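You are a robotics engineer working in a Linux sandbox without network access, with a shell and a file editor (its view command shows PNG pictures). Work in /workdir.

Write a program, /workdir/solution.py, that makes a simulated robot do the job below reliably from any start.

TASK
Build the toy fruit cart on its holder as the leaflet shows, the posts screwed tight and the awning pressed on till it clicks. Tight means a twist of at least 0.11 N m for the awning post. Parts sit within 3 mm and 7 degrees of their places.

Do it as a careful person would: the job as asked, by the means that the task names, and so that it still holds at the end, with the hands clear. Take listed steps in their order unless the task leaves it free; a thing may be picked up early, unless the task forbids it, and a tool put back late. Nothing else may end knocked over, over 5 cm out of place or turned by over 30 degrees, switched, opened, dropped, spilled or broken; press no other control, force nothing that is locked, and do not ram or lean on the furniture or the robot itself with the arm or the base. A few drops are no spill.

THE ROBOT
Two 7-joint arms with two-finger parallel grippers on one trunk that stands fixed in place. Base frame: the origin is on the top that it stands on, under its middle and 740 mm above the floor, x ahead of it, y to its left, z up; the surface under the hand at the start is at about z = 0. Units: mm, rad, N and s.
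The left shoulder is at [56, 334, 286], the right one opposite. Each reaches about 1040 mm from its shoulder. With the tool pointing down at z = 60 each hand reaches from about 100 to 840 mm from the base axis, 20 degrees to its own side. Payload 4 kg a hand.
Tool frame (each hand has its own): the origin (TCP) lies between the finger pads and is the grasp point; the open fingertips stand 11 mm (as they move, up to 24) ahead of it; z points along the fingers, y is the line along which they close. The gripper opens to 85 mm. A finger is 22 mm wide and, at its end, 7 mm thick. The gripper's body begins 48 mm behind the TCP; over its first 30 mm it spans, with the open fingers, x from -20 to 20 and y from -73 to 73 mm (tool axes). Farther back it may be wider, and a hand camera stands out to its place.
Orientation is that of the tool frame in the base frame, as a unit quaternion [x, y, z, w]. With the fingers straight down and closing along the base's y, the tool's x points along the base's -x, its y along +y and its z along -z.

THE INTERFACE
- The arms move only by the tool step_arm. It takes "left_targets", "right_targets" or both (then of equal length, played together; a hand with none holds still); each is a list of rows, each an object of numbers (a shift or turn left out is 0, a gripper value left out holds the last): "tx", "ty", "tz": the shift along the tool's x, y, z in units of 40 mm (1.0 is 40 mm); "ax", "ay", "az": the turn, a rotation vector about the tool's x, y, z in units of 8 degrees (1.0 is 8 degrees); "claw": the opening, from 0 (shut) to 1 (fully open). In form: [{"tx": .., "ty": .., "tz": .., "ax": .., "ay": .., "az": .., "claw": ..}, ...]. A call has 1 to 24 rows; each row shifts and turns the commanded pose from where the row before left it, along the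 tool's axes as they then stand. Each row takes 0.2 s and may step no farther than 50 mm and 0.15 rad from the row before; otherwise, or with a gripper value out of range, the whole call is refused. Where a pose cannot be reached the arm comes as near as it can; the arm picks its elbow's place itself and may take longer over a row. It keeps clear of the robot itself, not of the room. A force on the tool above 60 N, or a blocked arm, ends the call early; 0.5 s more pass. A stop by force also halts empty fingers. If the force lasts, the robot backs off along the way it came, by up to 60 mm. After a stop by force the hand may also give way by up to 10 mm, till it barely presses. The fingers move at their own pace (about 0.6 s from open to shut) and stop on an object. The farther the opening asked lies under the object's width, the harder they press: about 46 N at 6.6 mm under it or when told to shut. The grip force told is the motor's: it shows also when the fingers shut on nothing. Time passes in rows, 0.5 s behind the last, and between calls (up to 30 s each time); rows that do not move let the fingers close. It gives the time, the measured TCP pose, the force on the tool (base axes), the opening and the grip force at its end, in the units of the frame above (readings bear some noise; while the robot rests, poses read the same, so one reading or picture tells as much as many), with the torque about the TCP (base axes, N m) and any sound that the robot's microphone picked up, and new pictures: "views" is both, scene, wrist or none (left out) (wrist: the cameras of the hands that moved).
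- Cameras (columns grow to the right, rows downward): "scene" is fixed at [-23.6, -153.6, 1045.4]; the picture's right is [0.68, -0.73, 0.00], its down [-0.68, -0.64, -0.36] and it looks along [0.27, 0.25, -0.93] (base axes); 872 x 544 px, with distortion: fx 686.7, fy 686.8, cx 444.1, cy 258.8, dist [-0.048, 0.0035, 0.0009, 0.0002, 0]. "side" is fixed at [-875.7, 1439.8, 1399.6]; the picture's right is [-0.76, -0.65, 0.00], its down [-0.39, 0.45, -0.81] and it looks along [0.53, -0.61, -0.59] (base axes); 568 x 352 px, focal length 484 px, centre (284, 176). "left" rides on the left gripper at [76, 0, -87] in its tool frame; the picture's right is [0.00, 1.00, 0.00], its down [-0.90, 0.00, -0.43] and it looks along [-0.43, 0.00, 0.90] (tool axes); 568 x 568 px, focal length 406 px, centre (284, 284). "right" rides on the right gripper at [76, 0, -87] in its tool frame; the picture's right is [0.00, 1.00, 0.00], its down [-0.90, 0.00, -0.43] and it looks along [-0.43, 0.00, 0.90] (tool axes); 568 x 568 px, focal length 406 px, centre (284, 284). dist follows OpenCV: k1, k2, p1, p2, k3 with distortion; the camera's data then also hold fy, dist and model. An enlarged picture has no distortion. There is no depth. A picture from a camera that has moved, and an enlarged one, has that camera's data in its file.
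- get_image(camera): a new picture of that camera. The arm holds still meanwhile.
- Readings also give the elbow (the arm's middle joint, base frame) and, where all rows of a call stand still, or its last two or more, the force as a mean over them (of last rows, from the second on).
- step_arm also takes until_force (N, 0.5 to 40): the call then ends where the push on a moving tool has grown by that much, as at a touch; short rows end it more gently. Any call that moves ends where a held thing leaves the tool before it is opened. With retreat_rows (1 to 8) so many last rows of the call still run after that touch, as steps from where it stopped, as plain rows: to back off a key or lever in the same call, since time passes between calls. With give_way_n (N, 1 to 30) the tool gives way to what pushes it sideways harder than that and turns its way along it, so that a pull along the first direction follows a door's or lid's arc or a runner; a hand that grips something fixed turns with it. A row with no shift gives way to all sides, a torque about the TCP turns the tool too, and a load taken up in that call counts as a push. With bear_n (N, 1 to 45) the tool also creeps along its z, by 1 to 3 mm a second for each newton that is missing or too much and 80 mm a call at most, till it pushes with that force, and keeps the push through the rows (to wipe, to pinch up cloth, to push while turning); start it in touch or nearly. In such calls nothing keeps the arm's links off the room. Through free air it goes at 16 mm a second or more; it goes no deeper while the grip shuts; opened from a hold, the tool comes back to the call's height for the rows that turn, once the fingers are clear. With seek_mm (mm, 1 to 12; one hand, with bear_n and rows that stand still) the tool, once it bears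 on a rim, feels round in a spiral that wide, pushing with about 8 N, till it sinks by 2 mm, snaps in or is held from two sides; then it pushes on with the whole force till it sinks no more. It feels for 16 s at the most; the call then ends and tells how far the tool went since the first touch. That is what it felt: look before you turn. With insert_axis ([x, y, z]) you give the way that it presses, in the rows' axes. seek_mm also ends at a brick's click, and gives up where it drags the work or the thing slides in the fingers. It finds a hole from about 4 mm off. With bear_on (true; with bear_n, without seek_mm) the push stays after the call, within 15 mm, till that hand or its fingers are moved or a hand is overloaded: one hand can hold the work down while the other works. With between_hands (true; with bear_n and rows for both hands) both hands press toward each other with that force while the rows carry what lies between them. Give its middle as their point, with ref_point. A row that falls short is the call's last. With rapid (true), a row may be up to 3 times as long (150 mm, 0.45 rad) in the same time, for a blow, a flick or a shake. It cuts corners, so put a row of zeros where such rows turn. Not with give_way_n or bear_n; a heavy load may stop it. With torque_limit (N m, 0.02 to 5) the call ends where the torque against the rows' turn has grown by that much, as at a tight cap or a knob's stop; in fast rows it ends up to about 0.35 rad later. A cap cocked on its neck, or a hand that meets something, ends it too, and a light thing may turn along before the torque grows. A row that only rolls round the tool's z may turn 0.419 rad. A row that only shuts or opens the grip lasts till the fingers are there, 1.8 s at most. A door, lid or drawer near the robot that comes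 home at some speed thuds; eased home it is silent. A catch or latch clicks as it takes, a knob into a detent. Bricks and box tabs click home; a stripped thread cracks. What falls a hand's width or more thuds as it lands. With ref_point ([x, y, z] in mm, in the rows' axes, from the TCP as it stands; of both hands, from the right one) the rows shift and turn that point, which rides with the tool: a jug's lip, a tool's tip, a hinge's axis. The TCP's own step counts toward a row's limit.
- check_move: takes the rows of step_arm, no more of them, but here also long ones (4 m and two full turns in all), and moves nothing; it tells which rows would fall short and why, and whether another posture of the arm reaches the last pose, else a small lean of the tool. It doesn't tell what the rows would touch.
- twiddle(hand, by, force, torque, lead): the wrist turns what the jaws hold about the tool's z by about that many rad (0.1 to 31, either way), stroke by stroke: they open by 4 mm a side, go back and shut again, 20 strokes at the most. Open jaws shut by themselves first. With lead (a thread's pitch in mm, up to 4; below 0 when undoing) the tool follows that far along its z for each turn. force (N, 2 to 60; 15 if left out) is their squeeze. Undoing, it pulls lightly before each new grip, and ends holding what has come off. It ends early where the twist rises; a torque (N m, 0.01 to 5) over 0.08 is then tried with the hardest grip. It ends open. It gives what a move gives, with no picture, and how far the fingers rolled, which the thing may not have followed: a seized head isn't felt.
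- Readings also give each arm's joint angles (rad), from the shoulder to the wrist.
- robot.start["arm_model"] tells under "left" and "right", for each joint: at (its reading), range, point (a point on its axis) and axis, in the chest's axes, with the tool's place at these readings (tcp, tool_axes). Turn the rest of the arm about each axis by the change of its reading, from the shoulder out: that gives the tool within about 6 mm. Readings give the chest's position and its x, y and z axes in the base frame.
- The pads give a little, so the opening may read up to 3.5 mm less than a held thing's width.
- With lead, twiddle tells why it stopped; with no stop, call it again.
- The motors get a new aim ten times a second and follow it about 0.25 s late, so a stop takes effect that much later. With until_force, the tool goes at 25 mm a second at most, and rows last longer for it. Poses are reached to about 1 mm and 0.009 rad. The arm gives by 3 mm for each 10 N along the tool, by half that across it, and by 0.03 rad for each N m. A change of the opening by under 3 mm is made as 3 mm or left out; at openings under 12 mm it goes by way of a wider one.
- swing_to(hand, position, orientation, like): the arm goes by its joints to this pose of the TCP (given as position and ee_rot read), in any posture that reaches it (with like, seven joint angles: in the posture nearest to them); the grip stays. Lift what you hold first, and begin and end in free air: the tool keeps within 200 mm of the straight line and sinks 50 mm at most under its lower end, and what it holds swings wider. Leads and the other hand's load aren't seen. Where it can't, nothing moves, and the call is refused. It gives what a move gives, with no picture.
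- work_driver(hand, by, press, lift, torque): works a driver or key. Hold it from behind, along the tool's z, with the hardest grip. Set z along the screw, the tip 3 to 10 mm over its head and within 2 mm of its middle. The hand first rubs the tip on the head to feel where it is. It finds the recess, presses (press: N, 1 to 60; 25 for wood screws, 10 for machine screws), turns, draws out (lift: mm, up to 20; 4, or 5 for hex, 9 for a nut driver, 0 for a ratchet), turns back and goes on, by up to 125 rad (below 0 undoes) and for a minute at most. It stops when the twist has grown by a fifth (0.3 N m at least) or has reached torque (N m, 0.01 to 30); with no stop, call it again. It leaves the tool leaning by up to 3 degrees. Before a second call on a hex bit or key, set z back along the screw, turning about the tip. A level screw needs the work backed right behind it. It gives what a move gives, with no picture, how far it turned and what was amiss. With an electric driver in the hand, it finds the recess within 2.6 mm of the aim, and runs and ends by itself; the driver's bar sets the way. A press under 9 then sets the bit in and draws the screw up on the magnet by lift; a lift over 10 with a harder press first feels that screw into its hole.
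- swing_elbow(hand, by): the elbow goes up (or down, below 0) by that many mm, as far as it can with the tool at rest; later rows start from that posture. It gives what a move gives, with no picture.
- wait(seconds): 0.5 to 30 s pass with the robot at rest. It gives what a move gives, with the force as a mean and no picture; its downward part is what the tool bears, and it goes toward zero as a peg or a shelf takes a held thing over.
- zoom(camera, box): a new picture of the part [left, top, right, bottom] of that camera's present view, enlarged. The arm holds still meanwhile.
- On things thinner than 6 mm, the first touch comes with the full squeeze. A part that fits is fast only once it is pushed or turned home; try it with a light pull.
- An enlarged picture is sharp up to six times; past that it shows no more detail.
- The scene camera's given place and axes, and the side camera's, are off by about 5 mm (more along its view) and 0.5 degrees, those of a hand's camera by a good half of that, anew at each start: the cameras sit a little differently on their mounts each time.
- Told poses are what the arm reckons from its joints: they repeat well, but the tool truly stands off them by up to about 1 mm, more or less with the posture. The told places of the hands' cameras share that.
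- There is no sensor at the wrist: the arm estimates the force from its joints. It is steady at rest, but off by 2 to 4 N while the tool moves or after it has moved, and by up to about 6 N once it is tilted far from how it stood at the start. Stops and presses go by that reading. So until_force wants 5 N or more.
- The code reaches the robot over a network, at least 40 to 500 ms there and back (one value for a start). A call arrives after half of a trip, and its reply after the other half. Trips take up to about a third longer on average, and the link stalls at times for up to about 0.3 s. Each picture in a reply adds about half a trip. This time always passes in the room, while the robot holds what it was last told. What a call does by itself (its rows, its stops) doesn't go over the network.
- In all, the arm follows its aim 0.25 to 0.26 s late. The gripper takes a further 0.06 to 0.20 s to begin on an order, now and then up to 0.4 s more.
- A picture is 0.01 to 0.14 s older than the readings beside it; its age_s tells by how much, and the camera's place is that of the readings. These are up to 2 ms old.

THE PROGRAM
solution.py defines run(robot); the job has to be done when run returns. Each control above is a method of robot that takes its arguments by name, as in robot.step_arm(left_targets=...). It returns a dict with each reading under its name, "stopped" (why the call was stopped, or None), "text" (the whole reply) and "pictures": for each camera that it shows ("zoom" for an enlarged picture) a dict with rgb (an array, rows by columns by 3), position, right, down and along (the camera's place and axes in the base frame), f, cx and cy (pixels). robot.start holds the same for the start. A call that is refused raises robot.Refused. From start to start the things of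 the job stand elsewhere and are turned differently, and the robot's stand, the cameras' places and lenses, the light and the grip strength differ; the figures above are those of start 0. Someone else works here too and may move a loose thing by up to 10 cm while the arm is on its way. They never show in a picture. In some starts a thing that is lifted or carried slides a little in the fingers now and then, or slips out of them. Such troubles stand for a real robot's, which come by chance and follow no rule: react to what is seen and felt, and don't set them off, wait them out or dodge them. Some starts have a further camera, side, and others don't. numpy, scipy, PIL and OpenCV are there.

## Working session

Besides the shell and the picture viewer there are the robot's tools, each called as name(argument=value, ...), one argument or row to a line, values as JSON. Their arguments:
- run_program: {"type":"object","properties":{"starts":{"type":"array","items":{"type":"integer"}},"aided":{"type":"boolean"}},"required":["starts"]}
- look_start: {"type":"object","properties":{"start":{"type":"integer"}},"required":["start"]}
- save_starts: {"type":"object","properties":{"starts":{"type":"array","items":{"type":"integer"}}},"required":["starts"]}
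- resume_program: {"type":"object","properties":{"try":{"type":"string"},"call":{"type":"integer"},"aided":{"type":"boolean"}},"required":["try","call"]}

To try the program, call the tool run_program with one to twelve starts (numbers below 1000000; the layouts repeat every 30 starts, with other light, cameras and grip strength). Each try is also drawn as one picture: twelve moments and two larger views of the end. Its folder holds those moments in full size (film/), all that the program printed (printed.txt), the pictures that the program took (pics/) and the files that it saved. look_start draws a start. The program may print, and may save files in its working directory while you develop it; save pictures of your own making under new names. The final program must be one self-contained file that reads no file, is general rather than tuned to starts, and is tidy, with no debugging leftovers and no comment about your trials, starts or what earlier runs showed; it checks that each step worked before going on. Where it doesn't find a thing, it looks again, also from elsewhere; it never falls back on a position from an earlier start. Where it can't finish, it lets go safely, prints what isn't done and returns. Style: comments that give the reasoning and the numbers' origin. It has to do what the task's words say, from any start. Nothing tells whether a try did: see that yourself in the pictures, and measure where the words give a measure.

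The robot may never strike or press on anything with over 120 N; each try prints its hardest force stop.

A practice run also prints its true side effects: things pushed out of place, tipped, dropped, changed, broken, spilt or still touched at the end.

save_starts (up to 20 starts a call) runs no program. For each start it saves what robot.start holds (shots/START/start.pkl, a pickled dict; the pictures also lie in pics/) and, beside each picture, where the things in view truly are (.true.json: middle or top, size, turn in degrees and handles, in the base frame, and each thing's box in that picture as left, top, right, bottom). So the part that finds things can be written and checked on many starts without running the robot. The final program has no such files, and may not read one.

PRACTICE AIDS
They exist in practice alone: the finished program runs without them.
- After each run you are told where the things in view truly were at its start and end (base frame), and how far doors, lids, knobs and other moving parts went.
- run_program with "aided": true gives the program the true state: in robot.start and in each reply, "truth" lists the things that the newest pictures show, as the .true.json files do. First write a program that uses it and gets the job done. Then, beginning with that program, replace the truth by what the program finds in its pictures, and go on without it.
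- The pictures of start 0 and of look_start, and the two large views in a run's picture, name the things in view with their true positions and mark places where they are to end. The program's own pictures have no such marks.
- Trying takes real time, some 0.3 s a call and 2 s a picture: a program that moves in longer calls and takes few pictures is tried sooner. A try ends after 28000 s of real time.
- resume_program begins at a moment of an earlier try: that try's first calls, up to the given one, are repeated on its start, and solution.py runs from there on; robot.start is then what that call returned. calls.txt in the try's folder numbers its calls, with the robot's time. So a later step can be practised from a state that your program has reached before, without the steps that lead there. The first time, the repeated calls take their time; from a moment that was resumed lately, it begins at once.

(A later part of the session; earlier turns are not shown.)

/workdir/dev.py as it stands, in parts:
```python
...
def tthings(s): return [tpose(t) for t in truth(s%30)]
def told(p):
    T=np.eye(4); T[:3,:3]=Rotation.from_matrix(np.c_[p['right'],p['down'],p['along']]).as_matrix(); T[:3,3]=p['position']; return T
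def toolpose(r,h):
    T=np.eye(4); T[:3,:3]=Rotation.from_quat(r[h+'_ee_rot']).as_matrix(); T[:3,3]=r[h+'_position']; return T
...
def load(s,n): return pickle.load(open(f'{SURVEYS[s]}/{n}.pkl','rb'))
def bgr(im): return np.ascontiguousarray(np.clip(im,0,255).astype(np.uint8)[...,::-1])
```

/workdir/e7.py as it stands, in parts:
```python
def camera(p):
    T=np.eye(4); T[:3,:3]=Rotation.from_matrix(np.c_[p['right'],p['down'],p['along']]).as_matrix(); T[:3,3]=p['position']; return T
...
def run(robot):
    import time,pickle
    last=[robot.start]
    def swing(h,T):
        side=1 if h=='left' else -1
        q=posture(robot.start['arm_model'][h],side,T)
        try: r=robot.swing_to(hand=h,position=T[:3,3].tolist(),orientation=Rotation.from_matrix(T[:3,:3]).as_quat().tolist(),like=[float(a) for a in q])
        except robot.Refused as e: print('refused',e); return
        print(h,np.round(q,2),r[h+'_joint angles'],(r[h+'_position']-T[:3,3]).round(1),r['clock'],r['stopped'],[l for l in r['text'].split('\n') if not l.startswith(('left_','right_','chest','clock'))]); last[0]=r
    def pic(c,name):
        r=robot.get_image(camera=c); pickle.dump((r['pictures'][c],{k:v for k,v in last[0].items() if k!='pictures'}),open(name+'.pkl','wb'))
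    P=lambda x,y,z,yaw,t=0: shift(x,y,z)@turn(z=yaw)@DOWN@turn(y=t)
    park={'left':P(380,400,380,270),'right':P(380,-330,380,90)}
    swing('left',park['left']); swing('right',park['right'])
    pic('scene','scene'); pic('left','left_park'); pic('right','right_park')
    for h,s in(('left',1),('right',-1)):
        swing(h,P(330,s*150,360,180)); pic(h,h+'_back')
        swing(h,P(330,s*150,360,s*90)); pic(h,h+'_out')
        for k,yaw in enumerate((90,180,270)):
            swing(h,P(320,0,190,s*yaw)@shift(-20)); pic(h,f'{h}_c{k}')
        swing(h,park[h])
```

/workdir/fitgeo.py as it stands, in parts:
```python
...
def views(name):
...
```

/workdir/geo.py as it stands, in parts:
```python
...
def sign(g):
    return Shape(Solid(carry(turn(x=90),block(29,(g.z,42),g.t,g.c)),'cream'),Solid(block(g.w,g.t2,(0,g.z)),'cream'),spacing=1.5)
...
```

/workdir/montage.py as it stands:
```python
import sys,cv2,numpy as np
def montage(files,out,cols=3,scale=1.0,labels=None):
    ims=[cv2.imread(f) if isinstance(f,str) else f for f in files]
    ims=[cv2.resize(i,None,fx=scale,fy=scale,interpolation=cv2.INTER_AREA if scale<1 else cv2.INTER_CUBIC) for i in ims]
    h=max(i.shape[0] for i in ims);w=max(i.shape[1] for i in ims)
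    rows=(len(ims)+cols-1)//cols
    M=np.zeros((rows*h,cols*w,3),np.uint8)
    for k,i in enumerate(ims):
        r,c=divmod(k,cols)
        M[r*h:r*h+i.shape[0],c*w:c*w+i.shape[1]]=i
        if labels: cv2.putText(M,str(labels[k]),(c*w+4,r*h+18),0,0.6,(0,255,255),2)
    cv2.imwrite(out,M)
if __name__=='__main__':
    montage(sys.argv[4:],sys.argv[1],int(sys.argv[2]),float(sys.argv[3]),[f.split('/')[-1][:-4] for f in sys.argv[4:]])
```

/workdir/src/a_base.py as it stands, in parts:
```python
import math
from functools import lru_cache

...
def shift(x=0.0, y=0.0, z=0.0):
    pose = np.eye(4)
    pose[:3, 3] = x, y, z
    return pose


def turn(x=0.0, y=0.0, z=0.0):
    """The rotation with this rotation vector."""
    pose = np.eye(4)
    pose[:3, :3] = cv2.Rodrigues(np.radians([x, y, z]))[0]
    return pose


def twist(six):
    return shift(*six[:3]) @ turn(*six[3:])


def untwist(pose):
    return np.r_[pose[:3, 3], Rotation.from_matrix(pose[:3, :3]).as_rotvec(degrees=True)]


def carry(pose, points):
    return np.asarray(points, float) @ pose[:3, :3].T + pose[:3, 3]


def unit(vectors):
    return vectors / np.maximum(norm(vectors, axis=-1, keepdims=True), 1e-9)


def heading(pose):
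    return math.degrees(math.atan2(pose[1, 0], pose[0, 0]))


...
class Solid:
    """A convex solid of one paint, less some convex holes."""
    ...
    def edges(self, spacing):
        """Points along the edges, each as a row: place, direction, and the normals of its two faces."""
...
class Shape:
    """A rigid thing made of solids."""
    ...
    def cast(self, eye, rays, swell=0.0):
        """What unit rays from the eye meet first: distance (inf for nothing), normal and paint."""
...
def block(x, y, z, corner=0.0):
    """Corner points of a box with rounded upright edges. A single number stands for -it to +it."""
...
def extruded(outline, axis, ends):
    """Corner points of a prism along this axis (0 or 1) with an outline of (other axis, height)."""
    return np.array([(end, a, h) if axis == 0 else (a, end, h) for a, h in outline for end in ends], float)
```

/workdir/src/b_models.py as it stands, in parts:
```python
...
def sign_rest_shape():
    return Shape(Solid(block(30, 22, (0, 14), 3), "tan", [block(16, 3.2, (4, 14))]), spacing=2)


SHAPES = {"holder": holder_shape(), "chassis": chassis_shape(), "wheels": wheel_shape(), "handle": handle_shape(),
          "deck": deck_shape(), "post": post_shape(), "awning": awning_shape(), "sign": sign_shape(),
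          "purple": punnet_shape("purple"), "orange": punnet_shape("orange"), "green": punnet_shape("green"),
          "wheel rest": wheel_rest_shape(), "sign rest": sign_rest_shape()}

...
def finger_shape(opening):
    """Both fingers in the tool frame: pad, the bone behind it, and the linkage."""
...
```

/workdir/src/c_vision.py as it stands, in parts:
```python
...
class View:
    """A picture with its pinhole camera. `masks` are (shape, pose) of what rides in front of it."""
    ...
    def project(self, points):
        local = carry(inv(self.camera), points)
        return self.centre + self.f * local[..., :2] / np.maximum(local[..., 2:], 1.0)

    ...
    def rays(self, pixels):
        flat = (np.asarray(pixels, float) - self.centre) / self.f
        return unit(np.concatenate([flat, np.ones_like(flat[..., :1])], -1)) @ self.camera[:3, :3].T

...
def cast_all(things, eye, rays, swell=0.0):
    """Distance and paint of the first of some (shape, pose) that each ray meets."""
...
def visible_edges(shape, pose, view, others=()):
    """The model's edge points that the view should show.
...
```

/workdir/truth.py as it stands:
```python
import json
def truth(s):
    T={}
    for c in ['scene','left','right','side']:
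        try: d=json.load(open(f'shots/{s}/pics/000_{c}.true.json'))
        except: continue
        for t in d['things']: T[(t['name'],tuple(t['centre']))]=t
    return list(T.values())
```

```bash
cd /workdir && python3 - <<'E'
s=open('src/b_models.py').read()
s=s.replace('''SHAPES = {"holder"''','''def leaflet_shape():
    """The printed board, and behind it the room that its prop takes up."""
    return Shape(Solid(extruded([(-96, 0), (-94, 0), (38, 264), (36, 265)], 0, (-210, 210)), "white"),
                 Solid(extruded([(-92, 0), (97, 0), (38, 260)], 0, (-209, 209))), spacing=8)


def carton_shape():
    return Shape(Solid(block(120, 65, (0, 110)), "card"), spacing=8)


SHAPES = {"holder"''').replace('''"sign rest": sign_rest_shape()}''','''"sign rest": sign_rest_shape(),
          "leaflet": leaflet_shape(), "carton": carton_shape()}''')
open('src/b_models.py','w').write(s)
E
cat > t3.py <<'E'
from dev import *
ims=[]
for s,n in ((13,'left_park'),(7,'left_out'),(27,'left_park'),(10,'right_park')):
    p,r=load(s,n); v=View(p,told(p)); im=bgr(p['rgb'])
    for nm,P in tthings(s):
        if nm in('leaflet','carton','wheel rest','sign rest'):
            pts,nr,a,b=visible_edges(SHAPES[nm],P,v)
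            for q in v.project(carry(P,pts)): cv2.circle(im,(int(q[0]),int(q[1])),1,(0,255,0),-1)
        if nm=='carton':
            g=np.stack(np.meshgrid(np.arange(568)+.5,np.arange(568)+.5),-1)
            far,paint=cast_all([(SHAPES[nm],P)],v.camera[:3,3],v.rays(g.reshape(-1,2)))
            c=v.rgb.reshape(-1,3); br=(c[:,0]/c[:,1]>1.1)&(c[:,0]/c[:,1]<1.35)&(c[:,2]/c[:,1]>0.72)&(c[:,2]/c[:,1]<0.92); ref=np.median(c[br],0)
            k=c[paint=='card']/ref
            if len(k): L=np.log(k+0.05); print(np.percentile(np.c_[L[:,0]-L[:,1],L[:,2]-L[:,1],np.log(k.mean(1))],[10,30,50,70,90],axis=0).T)
    ims.append(im)
montage(ims,'v/a.png',4,0.8)
E
python3 t3.py
```

```text
[[-0.13 -0.09 -0.07 -0.05  0.08]
 [-0.17  0.06  0.08  0.1   0.14]
 [-1.38 -1.27 -1.14 -0.25  0.5 ]]
```

View /workdir/v/a.png

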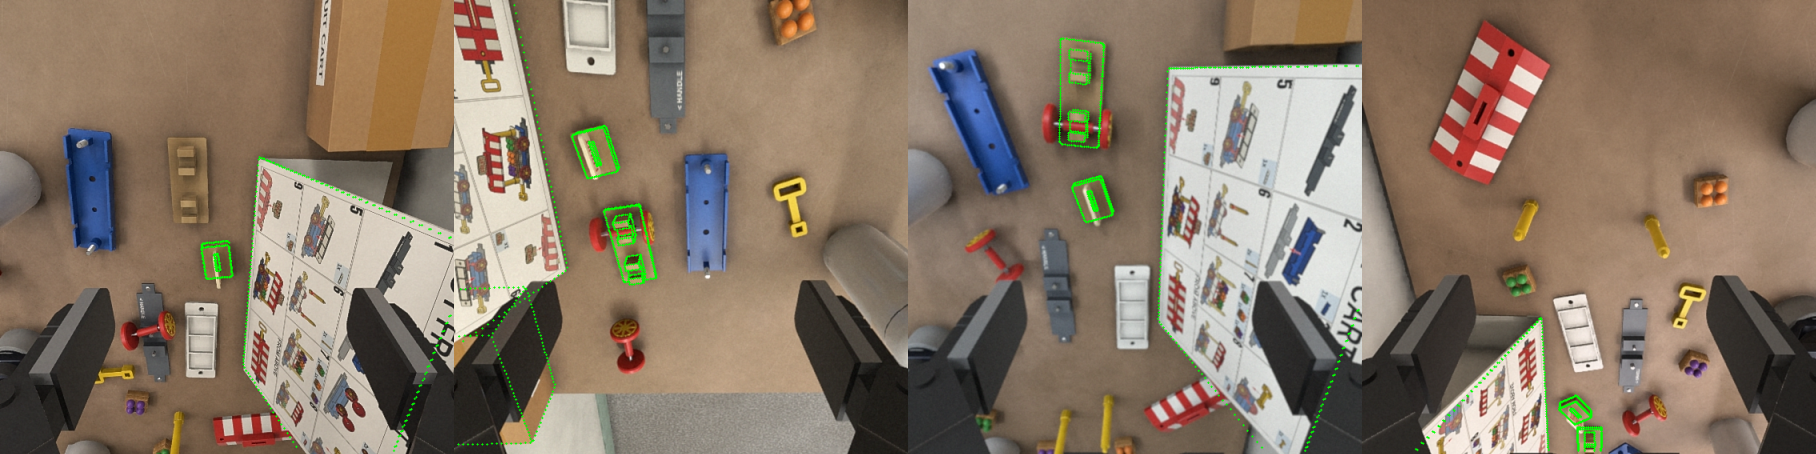

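```bash
cd /workdir && python3 - <<'E'
from dev import *
for s,box in ((13,(440,30,560,170)),(27,(410,5,550,50))):
    p,r=load(s,'left_park'); v=View(p,told(p)); c=v.rgb.reshape(-1,3); br=(c[:,0]/c[:,1]>1.1)&(c[:,0]/c[:,1]<1.35)&(c[:,2]/c[:,1]>0.72)&(c[:,2]/c[:,1]<0.92); ref=np.median(c[br],0)
    k=v.rgb[box[1]:box[3],box[0]:box[2]].reshape(-1,3)/ref;L=np.log(k+0.05); print(np.percentile(np.c_[L[:,0]-L[:,1],L[:,2]-L[:,1],np.log(k.mean(1))],[10,30,50,70,90],axis=0).T)
E
cat > src/c_vision.py <<'E'
# ---------------------------------------------------------------- pictures

# How each colour looks beside the table's brown: ln(red / green), ln(blue / green) and
# ln(brightness), then the spread of the two ratios and that of the brightness.
COLOURS = {"table": (0.0, 0.0, -0.1, 0.045, 0.45), "tan": (0.01, -0.16, -0.07, 0.045, 0.4),
           "card": (0.11, -0.28, -0.1, 0.07, 0.45), "grey": (-0.2, 0.22, -0.15, 0.045, 0.3),
           "white": (-0.16, 0.14, 0.5, 0.045, 0.25), "cream": (-0.08, -0.03, 0.4, 0.045, 0.25),
           "black": (-0.08, 0.09, -1.3, 0.08, 0.35), "blue": (-0.5, 0.66, -0.1, 0.15, 0.55),
           "red": (0.9, 0.08, -0.35, 0.19, 0.55), "yellow": (0.03, -0.95, -0.05, 0.2, 0.55),
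           "purple": (0.28, 0.8, -0.3, 0.14, 0.55), "green": (-0.8, -0.55, -0.4, 0.18, 0.55),
           "orange": (0.35, -0.5, 0.0, 0.09, 0.4)}
MIXED_PAINTS = {"steel": ("grey", "white", "cream"), "spokes": ("yellow", "red", "orange"),
                "crate": ("card", "tan"), "cream": ("cream", "white"), "card": ("card", "tan")}


@lru_cache(maxsize=None)
def colours_of(paint):
    return np.array([colour in MIXED_PAINTS.get(paint, (paint,)) for colour in COLOURS], np.float32)


class View:
    """A picture with its pinhole camera. `masks` are (shape, pose) of what rides in front of it."""

    def __init__(self, picture, camera, masks=(), table=None):
        rgb = np.asarray(picture["rgb"])
        self.f, self.centre = picture["f"], np.array([picture["cx"], picture["cy"]])
        if "dist" in picture:
            cx, cy = self.centre - 0.5
            lens = np.array([[self.f, 0, cx], [0, picture.get("fy", self.f), cy], [0, 0, 1]])
            plain = np.array([[self.f, 0, cx], [0, self.f, cy], [0, 0, 1]])
            rgb = cv2.undistort(rgb, lens, np.asarray(picture["dist"], float), None, plain)
        self.rgb = cv2.GaussianBlur(rgb.astype(np.float32), (0, 0), 0.8)
        self.size = np.array(rgb.shape[1::-1])
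        self.camera, self.masks = camera, list(masks)
        self.table = self.table_colour() if table is None else table

    def table_colour(self):
        """The table is the one large brown thing, and serves as the white card."""
        pixels = self.rgb[::3, ::3].reshape(-1, 3) + 1
        red, blue = pixels[:, 0] / pixels[:, 1], pixels[:, 2] / pixels[:, 1]
        brown = (red > 1.08) & (red < 1.36) & (blue > 0.72) & (blue < 0.93)
        return np.median(pixels[brown], 0) if brown.mean() > 0.03 else np.array([140.0, 117.0, 96.0])

    def shares(self, rgb):
        """How far each pixel belongs to each of COLOURS, along a new last axis."""
        relative = (rgb / self.table).astype(np.float32)
        red, green, blue = np.moveaxis(np.log(relative + 0.05), -1, 0)[..., None]
        light = np.log(relative.mean(-1, keepdims=True) + 0.01)
        a, b, level, spread, light_spread = np.array(list(COLOURS.values()), np.float32).T
        off = ((red - green - a) ** 2 + (blue - green - b) ** 2) / spread ** 2 + ((light - level) / light_spread) ** 2
        likely = (1 + off / 8) ** -6
        return likely / (likely.sum(-1, keepdims=True) + 1e-3)

    @cached_property
    def grid(self):
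        """Every third pixel's place; the searches work at this size."""
        return np.stack(np.meshgrid(*[np.arange(1.5, length, 3) for length in self.size]), -1)

    @cached_property
    def grid_shares(self):
        return self.shares(self.sample(self.rgb, self.grid))

    def free(self, things):
        """1 for the grid's pixels that neither the masks nor these (shape, pose) cover, else 0."""
        rays = self.rays(self.grid.reshape(-1, 2))
        far, _ = cast_all(self.masks + list(things), self.camera[:3, 3], rays, 1.5)
        return np.isinf(far).reshape(self.grid.shape[:2]).astype(np.float32)

    def project(self, points):
        local = carry(inv(self.camera), points)
        return self.centre + self.f * local[..., :2] / np.maximum(local[..., 2:], 1.0)

    def inside(self, pixels, border=0.0):
        return np.all((pixels > border) & (pixels < self.size - border), axis=-1)

    def rays(self, pixels):
        flat = (np.asarray(pixels, float) - self.centre) / self.f
        return unit(np.concatenate([flat, np.ones_like(flat[..., :1])], -1)) @ self.camera[:3, :3].T

    def on_level(self, pixels, z):
        rays, eye = self.rays(pixels), self.camera[:3, 3]
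        return eye + rays * (z - eye[2]) / np.minimum(rays[..., 2:], -1e-3)

    def mm_per_pixel(self, points):
        return norm(points - self.camera[:3, 3], axis=-1) / self.f

    @staticmethod
    def sample(image, pixels):
        """Values at pixel places (the first pixel's middle is at 0.5, 0.5); 0 outside."""
        at = np.clip(pixels - 0.5, -9, 9999).astype(np.float32)
        return cv2.remap(image, at[..., 0], at[..., 1], cv2.INTER_LINEAR)


def cast_all(things, eye, rays, swell=0.0):
    """Distance and paint of the first of some (shape, pose) that each ray meets."""
    far, paint = np.full(len(rays), np.inf), np.full(len(rays), "", "U8")
    for shape, pose in things:
        distance, _, met = shape.cast(carry(inv(pose), eye), rays @ pose[:3, :3], swell)
        first = distance < far
        far[first], paint[first] = distance[first], met[first]
    return far, paint


# ---------------------------------------------------------------- measuring a thing by its edges

def visible_edges(shape, pose, view, others=()):
    """The model's edge points that the view should show.

    Two rays pass each point, a hair to either side. The edge shows where nothing lies before it
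    and the rays meet different paints or different faces. Returns the points (in the shape's
    frame), the edges' normals in the picture, and the paints behind and ahead of each normal."""
    eye = carry(inv(pose), view.camera[:3, 3])
    points, along, face_a, face_b = np.split(shape.edges, 4, axis=1)
    sight = points - eye
    front_a, front_b = (face_a * sight).sum(1) < 0, (face_b * sight).sum(1) < 0
    keep = (front_a != front_b) | ((face_a * face_b).sum(1) < 0.85)
    keep &= view.inside(view.project(carry(pose, points)), 6)
    keep &= norm(np.cross(unit(sight), along), axis=1) > 0.25      # an edge seen end-on has no normal
    points, along, sight = points[keep], along[keep], sight[keep]
    far, aside = norm(sight, axis=1), unit(np.cross(sight, along))
    rays = [unit(sight + side * 0.15 * aside) for side in (-1, 1)]
    (far_a, face_a, paint_a), (far_b, face_b, paint_b) = [shape.cast(eye, ray) for ray in rays]
    far_a, far_b = np.minimum(far_a, 1e4), np.minimum(far_b, 1e4)
    step = np.abs(((rays[0] * far_a[:, None] - rays[1] * far_b[:, None]) * face_a).sum(1))
    keep = (paint_a != paint_b) | ((paint_a != "") & (((face_a * face_b).sum(1) < 0.85) | (step > 1.0)))
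    keep &= (np.maximum(far_a, far_b) > far - 0.5) & (np.abs(np.minimum(far_a, far_b) - far) < 3.5)
    points, aside, along, far, paint_a, paint_b = [v[keep] for v in (points, aside, along, far, paint_a, paint_b)]

    # Other things hide some of the points, and lend their paint to the background of others.
    world, eye = carry(pose, points), view.camera[:3, 3]
    rays = unit(world - eye)
    hidden = cast_all(view.masks, eye, rays, 1.5)[0] < far
    if others:
        hidden |= cast_all(others, eye, rays, 0.6)[0] < far - 2.5
        behind = cast_all(others, eye, rays)[1]
        paint_a, paint_b = np.where(paint_a == "", behind, paint_a), np.where(paint_b == "", behind, paint_b)
    pixels = view.project(world)
    tangent = unit(view.project(carry(pose, points + 0.1 * along)) - pixels)
    normal = tangent[:, ::-1] * (1, -1)
    normal *= np.sign(((view.project(carry(pose, points + 0.1 * aside)) - pixels) * normal).sum(1))[:, None]
    return [v[~hidden] for v in (points, normal, paint_a, paint_b)]


class Edges:
    """A model's edges, each paired with the best edge across it in the picture, within `reach` mm.

    An edge in the picture is a peak of the colour's slope. It is the better the more the colours
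    to its sides are the expected paints, and the nearer it lies."""

    def __init__(self, shape, pose, view, others, reach):
        self.view = view
        self.points, self.normal, paint_a, paint_b = visible_edges(shape, pose, view, others)
        self.outline = paint_a != paint_b
        world = carry(pose, self.points)
        self.scale, self.found = view.mm_per_pixel(world), view.project(world)
        self.weight = np.zeros(len(world))
        if not len(world):
            return
        reach = max(reach / np.median(self.scale), 2.0)
        steps = np.arange(-math.ceil(reach) - 2.5, math.ceil(reach) + 3, 0.5)
        rgb = view.sample(view.rgb, self.found[:, None] + steps[:, None] * self.normal[:, None])
        slope = norm(rgb[:, 5:-3] - rgb[:, 3:-5], axis=2)
        shares = view.shares(rgb)
        is_a, is_b = [np.einsum("nlc,nc->nl", shares, np.array([colours_of(p) for p in paints]))
                      for paints in (paint_a, paint_b)]
        behind = np.where(paint_a[:, None] == "", 1 - is_b, is_a)[:, :-8]
        ahead = np.where(paint_b[:, None] == "", 1 - is_a, is_b)[:, 8:]
        worth = (slope / (slope + 6) * (0.15 + 0.85 * behind) * (0.15 + 0.85 * ahead))[:, 1:-1]
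        worth *= (slope[:, 1:-1] >= slope[:, :-2]) & (slope[:, 1:-1] > slope[:, 2:])
        rows, best = np.arange(len(world)), (worth * np.exp(-0.5 * (steps[5:-5] / reach) ** 2)).argmax(1)
        before, peak, after = [slope[rows, best + k] for k in range(3)]
        fine = np.clip(0.25 * (after - before) / np.maximum(2 * peak - before - after, 1e-3), -0.25, 0.25)
        self.found = self.found + (steps[5 + best] + fine)[:, None] * self.normal
        self.weight = worth[rows, best] * np.where(self.outline, 1.0, 0.5)

    def misses(self, pose):
        """By how many mm each edge of the model at this pose misses its partner."""
        return ((self.view.project(carry(pose, self.points)) - self.found) * self.normal).sum(1) * self.scale

    def borne_out(self, pose):
        """For each edge of the outline: does the picture show it?"""
        near = np.abs(self.misses(pose)) < np.maximum(0.7, 1.3 * self.scale)
        return (near & (self.weight > 0.2))[self.outline]


def least_squares(residuals, weights, tolerance, sigma, start):
    """Gauss-Newton with a Cauchy loss of this tolerance and a prior of these sigmas about zero."""
    x = np.array(start, float)
    for _ in range(4):
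        error = residuals(x)
        slopes = np.stack([(residuals(x + 0.01 * step) - error) / 0.01 for step in np.eye(len(x))], 1)
        weighted = slopes.T * weights / (1 + (error / tolerance) ** 2)
        information = weighted @ slopes + np.diag(np.asarray(sigma, float) ** -2)
        x -= np.linalg.solve(information, weighted @ error + x / np.square(sigma))
    return x


def edge_weights(sets):
    """Neighbouring edges err alike, so that a view counts as 40 edges that are good to 0.25 mm."""
    return np.concatenate([edges.weight * 40 / max(edges.weight.sum(), 40) / 0.25 ** 2 for edges in sets])


def measure(shape, pose, views, others, sigma, reaches, axes=None):
    """Fits a pose to the views. Returns it, and the share of its outline that they bear out.

    `sigma` tells how far the pose may be off, as shifts and turns in `axes` (else the base's axes,
    at the thing's middle). `reaches` are the search widths of the rounds."""
    axes = shift(*carry(pose, shape.middle)) if axes is None else axes
    relative, x = inv(axes) @ pose, np.zeros(6)
    for reach in reaches:
        sets = [Edges(shape, pose, view, others, reach) for view in views]
        if sum(edges.outline.sum() for edges in sets) < 15:
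            return pose, 0.0
        x = least_squares(lambda x: np.concatenate([edges.misses(axes @ twist(x) @ relative) for edges in sets]),
                          edge_weights(sets), max(0.3, reach / 3), sigma, x)
        pose = axes @ twist(x) @ relative
    return pose, float(np.concatenate([edges.borne_out(pose) for edges in sets]).mean())


# ---------------------------------------------------------------- searching the table

def resting(shape, lie):
    """The pose in which a shape that is turned by `lie` rests on the table, its middle over the origin."""
    x, y, _ = carry(lie, shape.middle)
    return shift(-x, -y, -carry(lie, shape.corners)[:, 2].min()) @ lie


def probes(shape, pose):
    """Points just under the painted skin with their paints, and points on the table round about."""
    step = max(2.0, shape.radius / 25)
    line = np.arange(-shape.radius - 7 * step, shape.radius + 7 * step, step)
    grid = np.stack(np.meshgrid(line, line, [0.0]), -1).reshape(-1, 3)
    inner, paints, top = [], [], carry(pose, shape.middle)
    for way in ((0.6, 0, 1), (-0.6, 0, 1), (0, 0.6, 1), (0, -0.6, 1), (0, 0, 1)):
        eye = top + 1e4 * np.array(way)
        rays = unit(grid + top - eye)
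        far, paint = cast_all([(shape, pose)], eye, rays)
        telling = ~np.isin(paint, ("", "steel", "crate"))
        inner.append(eye + rays[telling] * (far[telling, None] + 1.5))
        paints.append(paint[telling])
    covered = np.isfinite(far).reshape(len(line), -1).astype(np.uint8)
    near, wide = [cv2.dilate(covered, np.ones((size, size))).ravel() > 0 for size in (5, 9)]
    pick = np.random.default_rng(0).permutation
    some = pick(sum(map(len, paints)))[:120]
    return np.vstack(inner)[some], np.concatenate(paints)[some], pick(grid[wide & ~near])[:60]


class Search:
    """Rates places for a shape in one resting pose: its paints should show on it and not around it."""

    def __init__(self, shape, rest, views, frees):
        self.rest, self.views, self.frees = rest, views, frees
        self.inner, self.paints, self.outer = probes(shape, rest)
        names, counts = np.unique(self.paints, return_counts=True)
        self.main = names[counts.argmax()]
        self.maps = [{name: cv2.GaussianBlur(view.grid_shares @ colours_of(name) * free, (0, 0), 0.7) for name in names}
                     for view, free in zip(views, frees)]

    def rate(self, places):
        """A rating up to 1 for each view and each row of x, y, yaw."""
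        cos, sin = np.cos(np.radians(places[:, 2:])), np.sin(np.radians(places[:, 2:]))
        x, y, z = np.vstack([self.inner, self.outer]).T
        world = np.stack([places[:, :1] + cos * x - sin * y, places[:, 1:2] + sin * x + cos * y, z + 0 * cos], -1)
        ratings = []
        for view, maps, free in zip(self.views, self.maps, self.frees):
            inner, outer = np.split(view.project(world) / 3, [len(self.inner)], axis=1)
            right = sum(view.sample(image, inner[:, self.paints == name]).sum(1) for name, image in maps.items())
            wrong = view.sample(free, inner).sum(1) - right
            ratings.append((right - 0.7 * wrong) / len(self.inner) - 0.7 * view.sample(maps[self.main], outer).mean(1))
        return np.array(ratings)

    def best(self, allowed, count, yaws, cell):
        """The best few places, among those that allowed(x, y) lets through, with their ratings."""
        level = self.inner[:, 2].mean()
        seeds = np.vstack([view.on_level(view.grid[maps[self.main] > 0.5], level)[:, :2]
                           for view, maps in zip(self.views, self.maps)])
        cells = np.unique((seeds[allowed(*seeds.T)] / cell).round(), axis=0)
        seeds = np.unique((cells[:, None] + np.array([(0, 0), (1, 0), (-1, 0), (0, 1), (0, -1)])).reshape(-1, 2), axis=0)
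        if not len(seeds):
            return []
        tried = [np.c_[seeds * cell, np.full(len(seeds), yaw)] for yaw in yaws]
        places, total = np.vstack(tried), np.concatenate([self.total(rows) for rows in tried])
        moves = np.stack(np.meshgrid(*[np.arange(-2, 3)] * 3), -1).reshape(-1, 3)
        found = []
        while len(found) < count and total.max() > 0.1:
            place = places[total.argmax()]
            total[norm(places[:, :2] - place[:2], axis=1) < 2.5 * cell] = 0
            for fine in (0.4, 0.15):
                rows = place + moves * fine * (cell, cell, 15)
                place = rows[self.total(rows).argmax()]
            found.append((shift(*place[:2]) @ turn(z=place[2]) @ self.rest, self.rate(place[None])[:, 0]))
        return found

    def total(self, places):
        """A view in which something unknown stands before the thing must not outvote the others."""
        return np.maximum(self.rate(places), -0.1).sum(0)
E
sed -i 's/from functools import lru_cache/from functools import cached_property, lru_cache/' src/a_base.py
cat > t4.py <<'E'
from dev import *
def mk(s,n):
    p,r=load(s,n); h=n.split('_')[0]
    return View(p,told(p),[] if n=='scene' else [(finger_shape(85),toolpose(r,h))])
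PAL=np.array([(150,120,95),(220,190,90),(160,90,20),(110,120,140),(255,255,255),(255,255,180),(0,0,0),(0,60,255),(255,0,0),(255,230,0),(150,0,220),(0,200,0),(255,130,0)],np.float32)
if __name__=='__main__':
    ims=[]
    for s,n in ((13,'left_park'),(7,'left_out'),(27,'right_back'),(10,'right_park'),(18,'left_back'),(20,'right_c1')):
        v=mk(s,n); im=v.shares(v.rgb)@PAL; fr=cv2.resize(v.free([]),(568,568),interpolation=0); im=im*(0.5+0.5*fr[...,None])+(1-fr[...,None])*(0,60,0)
        ims.append(bgr(im))
    montage(ims,'v/a.png',3,0.8)
E
python3 t4.py
```

```text
[[ 0.05  0.06  0.1   0.12  0.13]
 [-0.41 -0.39 -0.29 -0.17 -0.16]
 [-0.03 -0.01  0.03  0.1   0.13]]
[[ 0.07  0.07  0.09  0.12  0.13]
 [-0.38 -0.36 -0.17 -0.16 -0.15]
 [-0.    0.01  0.02  0.13  0.14]]
```

View /workdir/v/a.png

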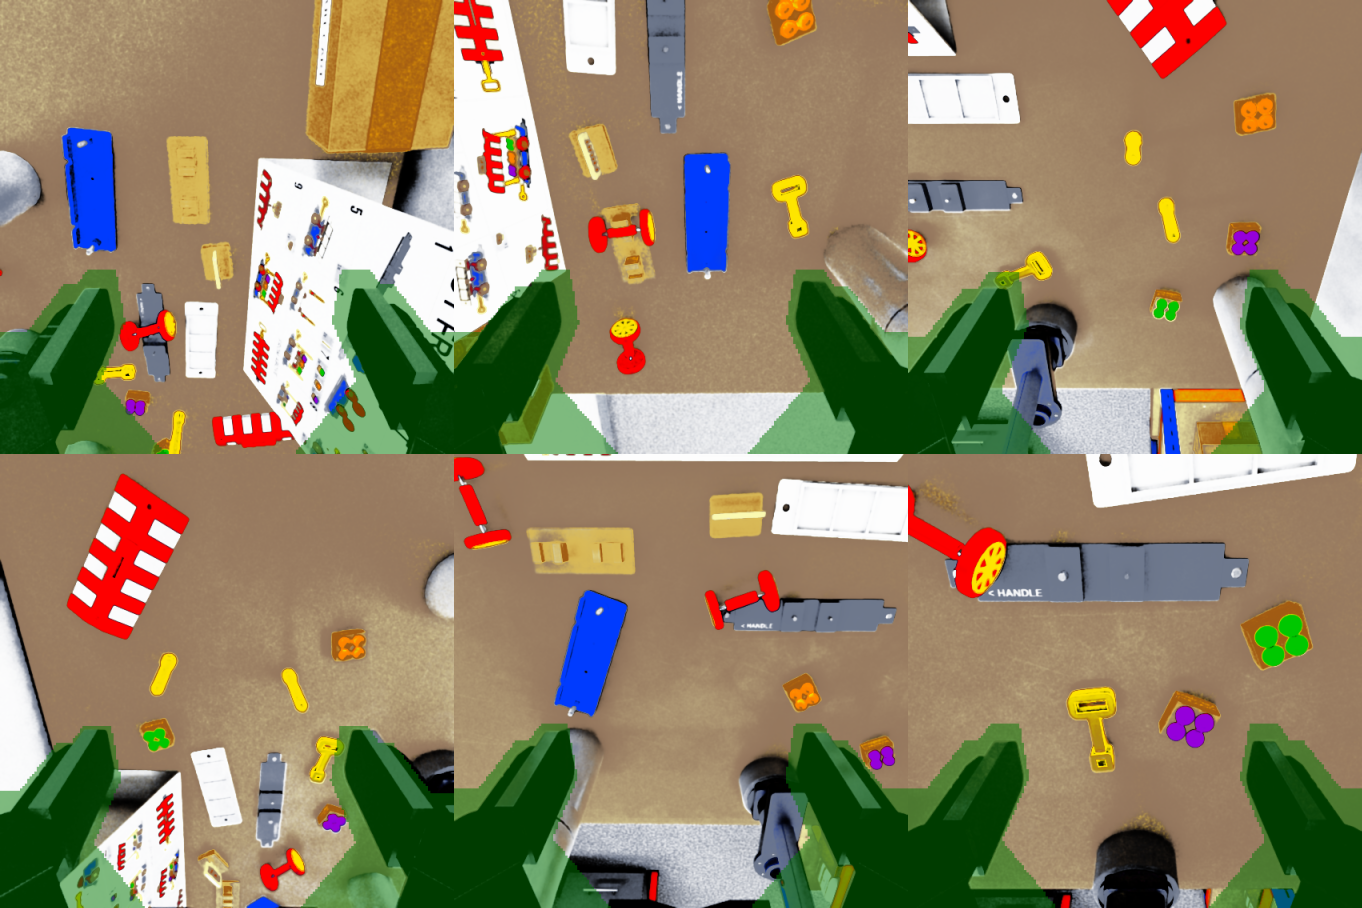

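```bash
cd /workdir && python3 - <<'E'
s=open('src/c_vision.py').read()
s=s.replace('''        likely = (1 + off / 8) ** -6
        return likely / (likely.sum(-1, keepdims=True) + 1e-3)''','''        likely = (1 + off / 8) ** -6 * (0.1 / spread) ** 2
        return likely / (likely.sum(-1, keepdims=True) + 3e-4)''')
s=s.replace('''        rays = self.rays(self.grid.reshape(-1, 2))
        far, _ = cast_all(self.masks + list(things), self.camera[:3, 3], rays, 1.5)
        return np.isinf(far).reshape(self.grid.shape[:2]).astype(np.float32)''','''        free = np.ones(self.grid.shape[:2], np.float32)
        for shape, pose in self.masks + list(things):
            key = id(shape), pose.tobytes()
            if key not in self.beside:
                far, _ = cast_all([(shape, pose)], self.camera[:3, 3], self.rays(self.grid.reshape(-1, 2)), 1.5)
                self.beside[key] = np.isinf(far).reshape(free.shape)
            free *= self.beside[key]
        return free''')
s=s.replace('''        self.camera, self.masks = camera, list(masks)
''','''        self.camera, self.masks, self.beside = camera, list(masks), {}
''')
s=s.replace('"card": (0.11, -0.28, -0.1, 0.07, 0.45)','"card": (0.11, -0.27, -0.1, 0.07, 0.45)')
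open('src/c_vision.py','w').write(s)
E
cat > t5.py <<'E'
from t4 import *
ORDER=[('leaflet',1,360),('carton',1,180),('awning',1,180),('chassis',1,180),('wheels',2,180),('post',2,1),('handle',1,360),('purple',1,180),('orange',1,180),('green',1,180),('deck',1,180),('holder',1,180),('sign',1,180),('sign rest',1,180),('wheel rest',1,180)]
def look_for(name,count,period,views,known):
    shape=SHAPES[name]; rest=resting(shape,np.eye(4))
    if name=='sign': rest=shift(z=4)
    S=Search(shape,rest,views,[v.free(known) for v in views])
    out=[]
    for pose,rat in S.best(lambda x,y:(x>-120)&(x<780)&(abs(y)<720),count+2,np.arange(0,period,15),max(8,shape.radius/8)):
        sc=np.array([v.mm_per_pixel(pose[:3,3]) for v in views]); k=(rat/np.sqrt(sc)).argmax()
        p,share=measure(shape,pose,[views[k]],known,(15,15,2,1,1,15),(max(8,shape.radius/10),4,2))
        out.append((p,rat.max(),np.maximum(rat,-.1).sum(),share,k))
    return out
for s in map(int,sys.argv[1:]):
    t0=time.time()
    views=[mk(s,n) for n in ('scene','left_park','left_back','left_out','right_park','right_back','right_out')]
    known=[]; T=tthings(s); print('start',s)
    for name,count,period in ORDER:
        t=time.time(); out=look_for(name,count,period,views,known); txt=''
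        for i,(p,r,tot,share,k) in enumerate(out):
            tt=[P for n,P in T if n==name]; e=min([(norm(P[:2,3]-p[:2,3]),(heading(p)-heading(P)+45)%90-45) for P in tt]) if tt else (-1,0)
            txt+=f" {'*' if i<count else ' '}[{r:.2f} {tot:.1f} {share:.2f} v{k} e{e[0]:.0f}/{e[1]:.0f}]"
            if i<count: known.append((SHAPES[name],p))
        print(f'{name:10s} {time.time()-t:.1f}s',txt)
    print(time.time()-t0)
E
python3 t5.py 13 & python3 t5.py 27 > /tmp/o; wait; cat /tmp/o
```

```text
start 13
leaflet    1.7s  *[0.41 1.4 0.87 v0 e6/0]  [0.62 1.5 0.09 v0 e136/-38]  [0.55 1.2 0.19 v0 e114/-6]
carton     0.4s  *[0.47 0.9 0.80 v1 e-1/0]  [0.37 0.7 0.46 v1 e-1/0]  [0.27 0.6 0.09 v1 e-1/0]
awning     0.4s  *[0.73 2.8 0.91 v6 e2/-1]  [0.38 1.3 0.60 v6 e43/-1]  [0.44 1.6 0.60 v6 e40/-1]
chassis    0.4s  *[0.86 3.7 0.88 v1 e1/-0]  [0.62 2.8 0.33 v3 e31/1]  [0.62 2.7 0.35 v3 e12/0]
wheels     0.3s  *[0.59 2.3 0.85 v3 e0/-0] *[0.44 0.8 0.76 v2 e3/0]
post       0.1s  *[0.52 2.1 1.00 v6 e3/-36] *[0.62 2.0 0.99 v5 e1/-35]
handle     0.2s  *[0.53 1.9 0.90 v6 e5/0]
purple     0.1s  *[0.74 3.2 0.53 v6 e2/1]
orange     0.1s  *[0.53 1.7 0.66 v4 e3/-0]
green      0.1s  *[0.64 2.1 0.50 v5 e6/-0]
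deck       3.1s  *[0.88 4.8 0.92 v2 e2/-0]  [0.75 4.2 0.50 v2 e16/-0]  [0.60 3.4 0.34 v2 e29/-0]
holder     0.7s  *[0.63 3.3 0.78 v2 e-1/0]  [0.47 2.3 0.34 v2 e-1/0]  [0.35 1.8 0.35 v2 e-1/0]
sign       7.1s  *[0.58 1.6 0.17 v4 e613/-19]  [0.58 1.6 0.14 v4 e636/-10]  [0.58 1.6 0.16 v4 e594/-8]
sign rest  0.3s  *[0.48 0.9 0.47 v1 e113/-6]  [0.44 1.1 0.94 v2 e1/0]  [0.48 0.5 0.51 v1 e173/-6]
wheel rest 0.2s  *[0.45 0.4 1.00 v1 e-1/0]
15.207071781158447
start 27
leaflet    1.6s  *[0.46 1.4 0.71 v1 e4/-0]  [0.51 1.0 0.00 v4 e533/-18]  [0.50 0.8 0.20 v0 e776/-5]
carton     0.5s  *[0.25 0.5 0.87 v0 e-1/0]  [0.21 0.3 0.41 v0 e-1/0]  [0.17 0.3 0.36 v0 e-1/0]
awning     0.5s  *[0.73 1.9 0.95 v6 e4/-0]  [0.48 1.2 0.65 v6 e41/-0]  [0.29 0.6 0.53 v4 e86/0]
chassis    0.4s  *[0.84 2.6 0.85 v1 e1/-0]  [0.71 2.1 0.33 v2 e25/-0]  [0.64 1.6 0.43 v2 e22/-0]
wheels     0.3s  *[0.61 1.4 0.77 v1 e2/1] *[0.46 1.0 0.69 v2 e1/-1]
post       0.1s  *[0.55 1.5 1.00 v5 e2/37] *[0.54 1.8 0.97 v5 e3/2]
handle     0.3s  *[0.45 1.2 0.90 v3 e4/1]
purple     0.1s  *[0.64 1.7 0.45 v4 e4/-0]
orange     0.1s  *[0.62 1.6 0.78 v5 e4/0]
green      0.1s  *[0.58 1.9 0.70 v6 e3/0]
deck       3.0s  *[0.90 4.6 0.75 v3 e3/0]  [0.75 3.7 0.51 v3 e13/0]  [0.67 3.6 0.51 v3 e33/-0]
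holder     0.8s  *[0.82 4.2 0.77 v3 e-1/0]  [0.67 3.1 0.36 v3 e-1/0]  [0.64 2.9 0.41 v2 e-1/0]
sign       7.0s  *[0.55 1.5 0.14 v4 e738/-22]  [0.54 1.4 0.13 v4 e716/-14]  [0.55 1.5 0.20 v4 e742/-26]
sign rest  0.4s  *[0.40 0.6 0.48 v1 e178/-22]  [0.21 0.2 0.77 v1 e320/-14]  [0.19 0.2 0.57 v1 e303/-11]
wheel rest 0.2s 
15.445775985717773
```

```bash
cd /workdir && sed -i 's/"crate": ("card", "tan"), "cream": ("cream", "white"), "card"/"crate": ("card", "tan"), "card"/' src/c_vision.py && cat > t6.py <<'E'
from t4 import *
def find(name,views,known,period):
    shape=SHAPES[name]; S=Search(shape,resting(shape,np.eye(4)),views,[v.free(known) for v in views])
    p,rat=S.best(lambda x,y:(x>100)&(x<450)&(abs(y)<200),1,np.arange(0,period,15),max(8,shape.radius/8))[0]
    return p
def calibrate(views,pose,others):
    base=[v.camera.copy() for v in views]; x=np.zeros(12); shape=SHAPES['holder']; p0=pose
    def arrange(x):
        for v,c in zip(views,base): v.camera=c@twist(x[:6])
        return p0@twist(x[6:])
    for reach in (8,4,2,1,1):
        pose=arrange(x); sets=[Edges(shape,pose,v,others,reach) for v in views]
        def res(x):
            p=arrange(x); return np.concatenate([e.misses(p) for e in sets])
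        x=least_squares(res,edge_weights(sets),max(0.3,reach/3),(3,3,4,.3,.3,.3,20,20,.3,.1,.1,10),x)
    pose=arrange(x)
    return x,pose,[e.borne_out(pose).mean().round(2) for e in sets]
if __name__=='__main__':
  for s in map(int,sys.argv[1:]):
    T=tthings(s); others=[(SHAPES[n],P) for n,P in T if n=='wheels']
    for h in ('left','right'):
        views=[mk(s,f'{h}_c{k}') for k in range(3)]
        p=find('holder',views,others,180)
        if heading(p)>0: p=p@turn(z=180)
        x,pose,q=calibrate(views,p,others)
        print(s,h,'mount',x[:6],'holder',pose[:3,3],round(heading(pose),2),q)
        for v in views:
            p2,sh=measure(SHAPES['holder'],pose,[v],others,(5,5,.2,.1,.1,5),(1.5,1)); print('    ',untwist(inv(pose)@p2)[[0,1,5]],end='')
        print()
        for n,P in T:
            if n in('leaflet','carton'): continue
            txt=''
            for v in views:
                if not v.inside(v.project(carry(P,SHAPES[n].corners))).all(): continue
                p2,sh=measure(SHAPES[n],P,[v],[(SHAPES[m],Q) for m,Q in T if Q is not P and m!='leaflet'],(5,5,.2,.1,.1,5),(3,1.5,1)); txt+=f" {(p2[:2,3]-P[:2,3])} {(heading(p2)-heading(P)+180)%360-180:.1f} ({sh:.2f})"
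            if txt: print('      ',n,txt)
E
python3 t6.py 1 7 & python3 t6.py 18 > /tmp/o; wait; cat /tmp/o
```

```text
1 left mount [ 1.23  3.03 -2.84  0.3  -0.07 -0.05] holder [293.1  -20.3   -0.03] -90.13 [np.float64(0.85), np.float64(0.83), np.float64(0.92)]
     [-0.09  0.01  0.02]     [0.13 0.09 0.06]     [-0.03 -0.05 -0.04]
       wheels  [-1.19  0.48] -0.1 (0.72)
       handle  [-1.96 -0.31] 0.5 (0.63)
       deck  [-1.59 -0.11] -0.1 (0.94)
       purple  [-2.2  -0.56] -1.0 (0.55)
       orange  [0. 0.] 0.0 (0.00)
       green  [-2.5  -0.04] 0.4 (0.68)
       sign  [-0.28 -0.26] 0.0 (0.81)
       sign rest  [-0.17 -0.63] -0.4 (0.82)
       wheel rest  [-0.09  0.1 ] -0.1 (0.54)
1 right mount [ -0.77   2.3  -10.22   0.41  -0.07  -0.02] holder [294.26 -19.59  -0.06] -90.26 [np.float64(0.95), np.float64(0.89), np.float64(0.88)]
     [ 0.04  0.02 -0.02]     [-0.12  0.03  0.06]     [-0.01 -0.03  0.01]
       wheels  [0.29 1.55] -0.2 (0.69)
       handle  [-0.3   1.13] 0.2 (0.67)
       deck  [-0.37  0.1 ] -0.3 (0.95) [-0.19  0.1 ] -0.1 (0.95)
       purple  [-1.54 -0.75] -0.5 (0.58)
       orange  [0. 0.] 0.0 (0.00)
       green  [-1.96  0.15] 0.6 (0.83)
       sign  [1.48 0.81] -0.1 (0.91) [1.44 0.7 ] -0.1 (0.66)
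       sign rest  [1.27 0.14] -0.3 (0.84)
       wheel rest  [1.94 1.37] -0.2 (0.32)
7 left mount [ 0.56  1.08  3.77 -0.03  0.2   0.09] holder [344.34  31.23   0.01] -89.78 [np.float64(0.92), np.float64(0.85), np.float64(0.96)]
     [ 0.1  -0.    0.01]     [-0.09 -0.02  0.04]     [-0.01  0.06 -0.1 ]
       chassis  [-1.66  2.11] -0.3 (0.84)
       wheels  [-0.53  2.13] -1.1 (0.56)
       handle  [-3.05 -0.11] 1.1 (0.86)
       deck  [0.01 1.6 ] 0.4 (0.93)
       purple  [-0.06  0.17] -1.2 (0.53)
       orange  [-1.06  0.  ] 0.6 (0.66) [-0.22  0.32] 1.2 (0.60) [-0.91  0.77] 0.6 (0.63)
       green  [-0.52 -1.03] 1.0 (0.97) [-0.81 -0.02] 0.0 (1.00)
       sign  [-1.06  1.86] -1.4 (1.00)
       post  [0.08 0.22] 0.3 (0.99)
       wheel rest  [-1.22  1.73] 0.0 (0.61)
       sign rest  [-1.06  1.48] 0.1 (0.82)
7 right mount [ 2.96  1.83 -4.49  0.05  0.31  0.12] holder [345.06  28.92  -0.03] -89.73 [np.float64(0.95), np.float64(0.81), np.float64(0.87)]
     [ 0.02  0.03 -0.03]     [-0.23 -0.04  0.03]     [ 0.12  0.01 -0.01]
       chassis  [-1.17 -0.72] -0.3 (0.78)
       wheels  [-0.19 -0.07] -0.8 (0.50)
       handle  [ 1.67 -1.32] -2.7 (0.91)
       deck  [ 0.79 -0.64] 0.6 (0.94)
       purple  [ 1.08 -2.59] 1.1 (0.49)
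       orange  [-0.29 -1.74] 0.3 (0.71) [ 0.62 -2.02] 1.3 (0.58) [ 0.03 -2.77] 0.4 (0.67)
       green  [-0.45 -2.78] 1.5 (0.97) [ 0.79 -2.87] 0.3 (0.93)
       sign  [-0.47  0.36] -1.7 (1.00)
       post  [ 1.03 -2.84] -1.1 (1.00)
       wheel rest  [-0.25 -0.08] -0.2 (0.56)
       sign rest  [-0.54 -0.66] -0.7 (0.91)
18 left mount [-1.22  2.29 -0.9   0.26 -0.2  -0.08] holder [294.52 -19.92  -0.01] -90.11 [np.float64(0.7), np.float64(0.82), np.float64(0.87)]
     [-0.    0.01 -0.03]     [ 0.01 -0.01  0.02]     [-0.03 -0.    0.02]
       chassis  [0.53 1.45] 0.5 (0.84)
       wheels  [-0.42  0.12] 0.1 (0.63) [-0.39  0.04] -0.1 (0.62)
       handle  [-0.88  0.6 ] -0.7 (0.93)
       deck  [0.07 0.65] -0.0 (0.97)
       purple  [0. 0.] 0.0 (0.00)
       orange  [-0.26  0.01] 0.6 (0.62) [-0.    0.44] 0.7 (0.59) [-0.67  0.75] -0.2 (0.80)
       sign  [0.85 0.88] -0.2 (0.87)
       sign rest  [0.71 0.49] 0.1 (0.89)
18 right mount [-0.88  0.66 -0.99  0.21 -0.37 -0.17] holder [295.16 -19.93  -0.01] -90.15 [np.float64(0.78), np.float64(0.78), np.float64(0.66)]
     [-0.05 -0.05  0.  ]     [ 0.16  0.07 -0.02]     [-0.13 -0.    0.03]
       chassis  [1.04 1.86] 0.6 (0.79)
       wheels  [0.26 0.05] -0.2 (0.55) [0.18 0.48] 0.1 (0.64)
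       handle  [-0.25  0.44] -0.6 (0.82)
       deck  [0.75 0.58] -0.1 (0.96)
       purple  [0. 0.] 0.0 (0.00)
       orange  [-0.3   0.56] 0.2 (0.75) [0.62 0.19] 0.5 (0.58)
       sign  [1.58 1.08] 0.1 (0.88)
       sign rest  [1.47 0.66] 0.2 (0.89)
```

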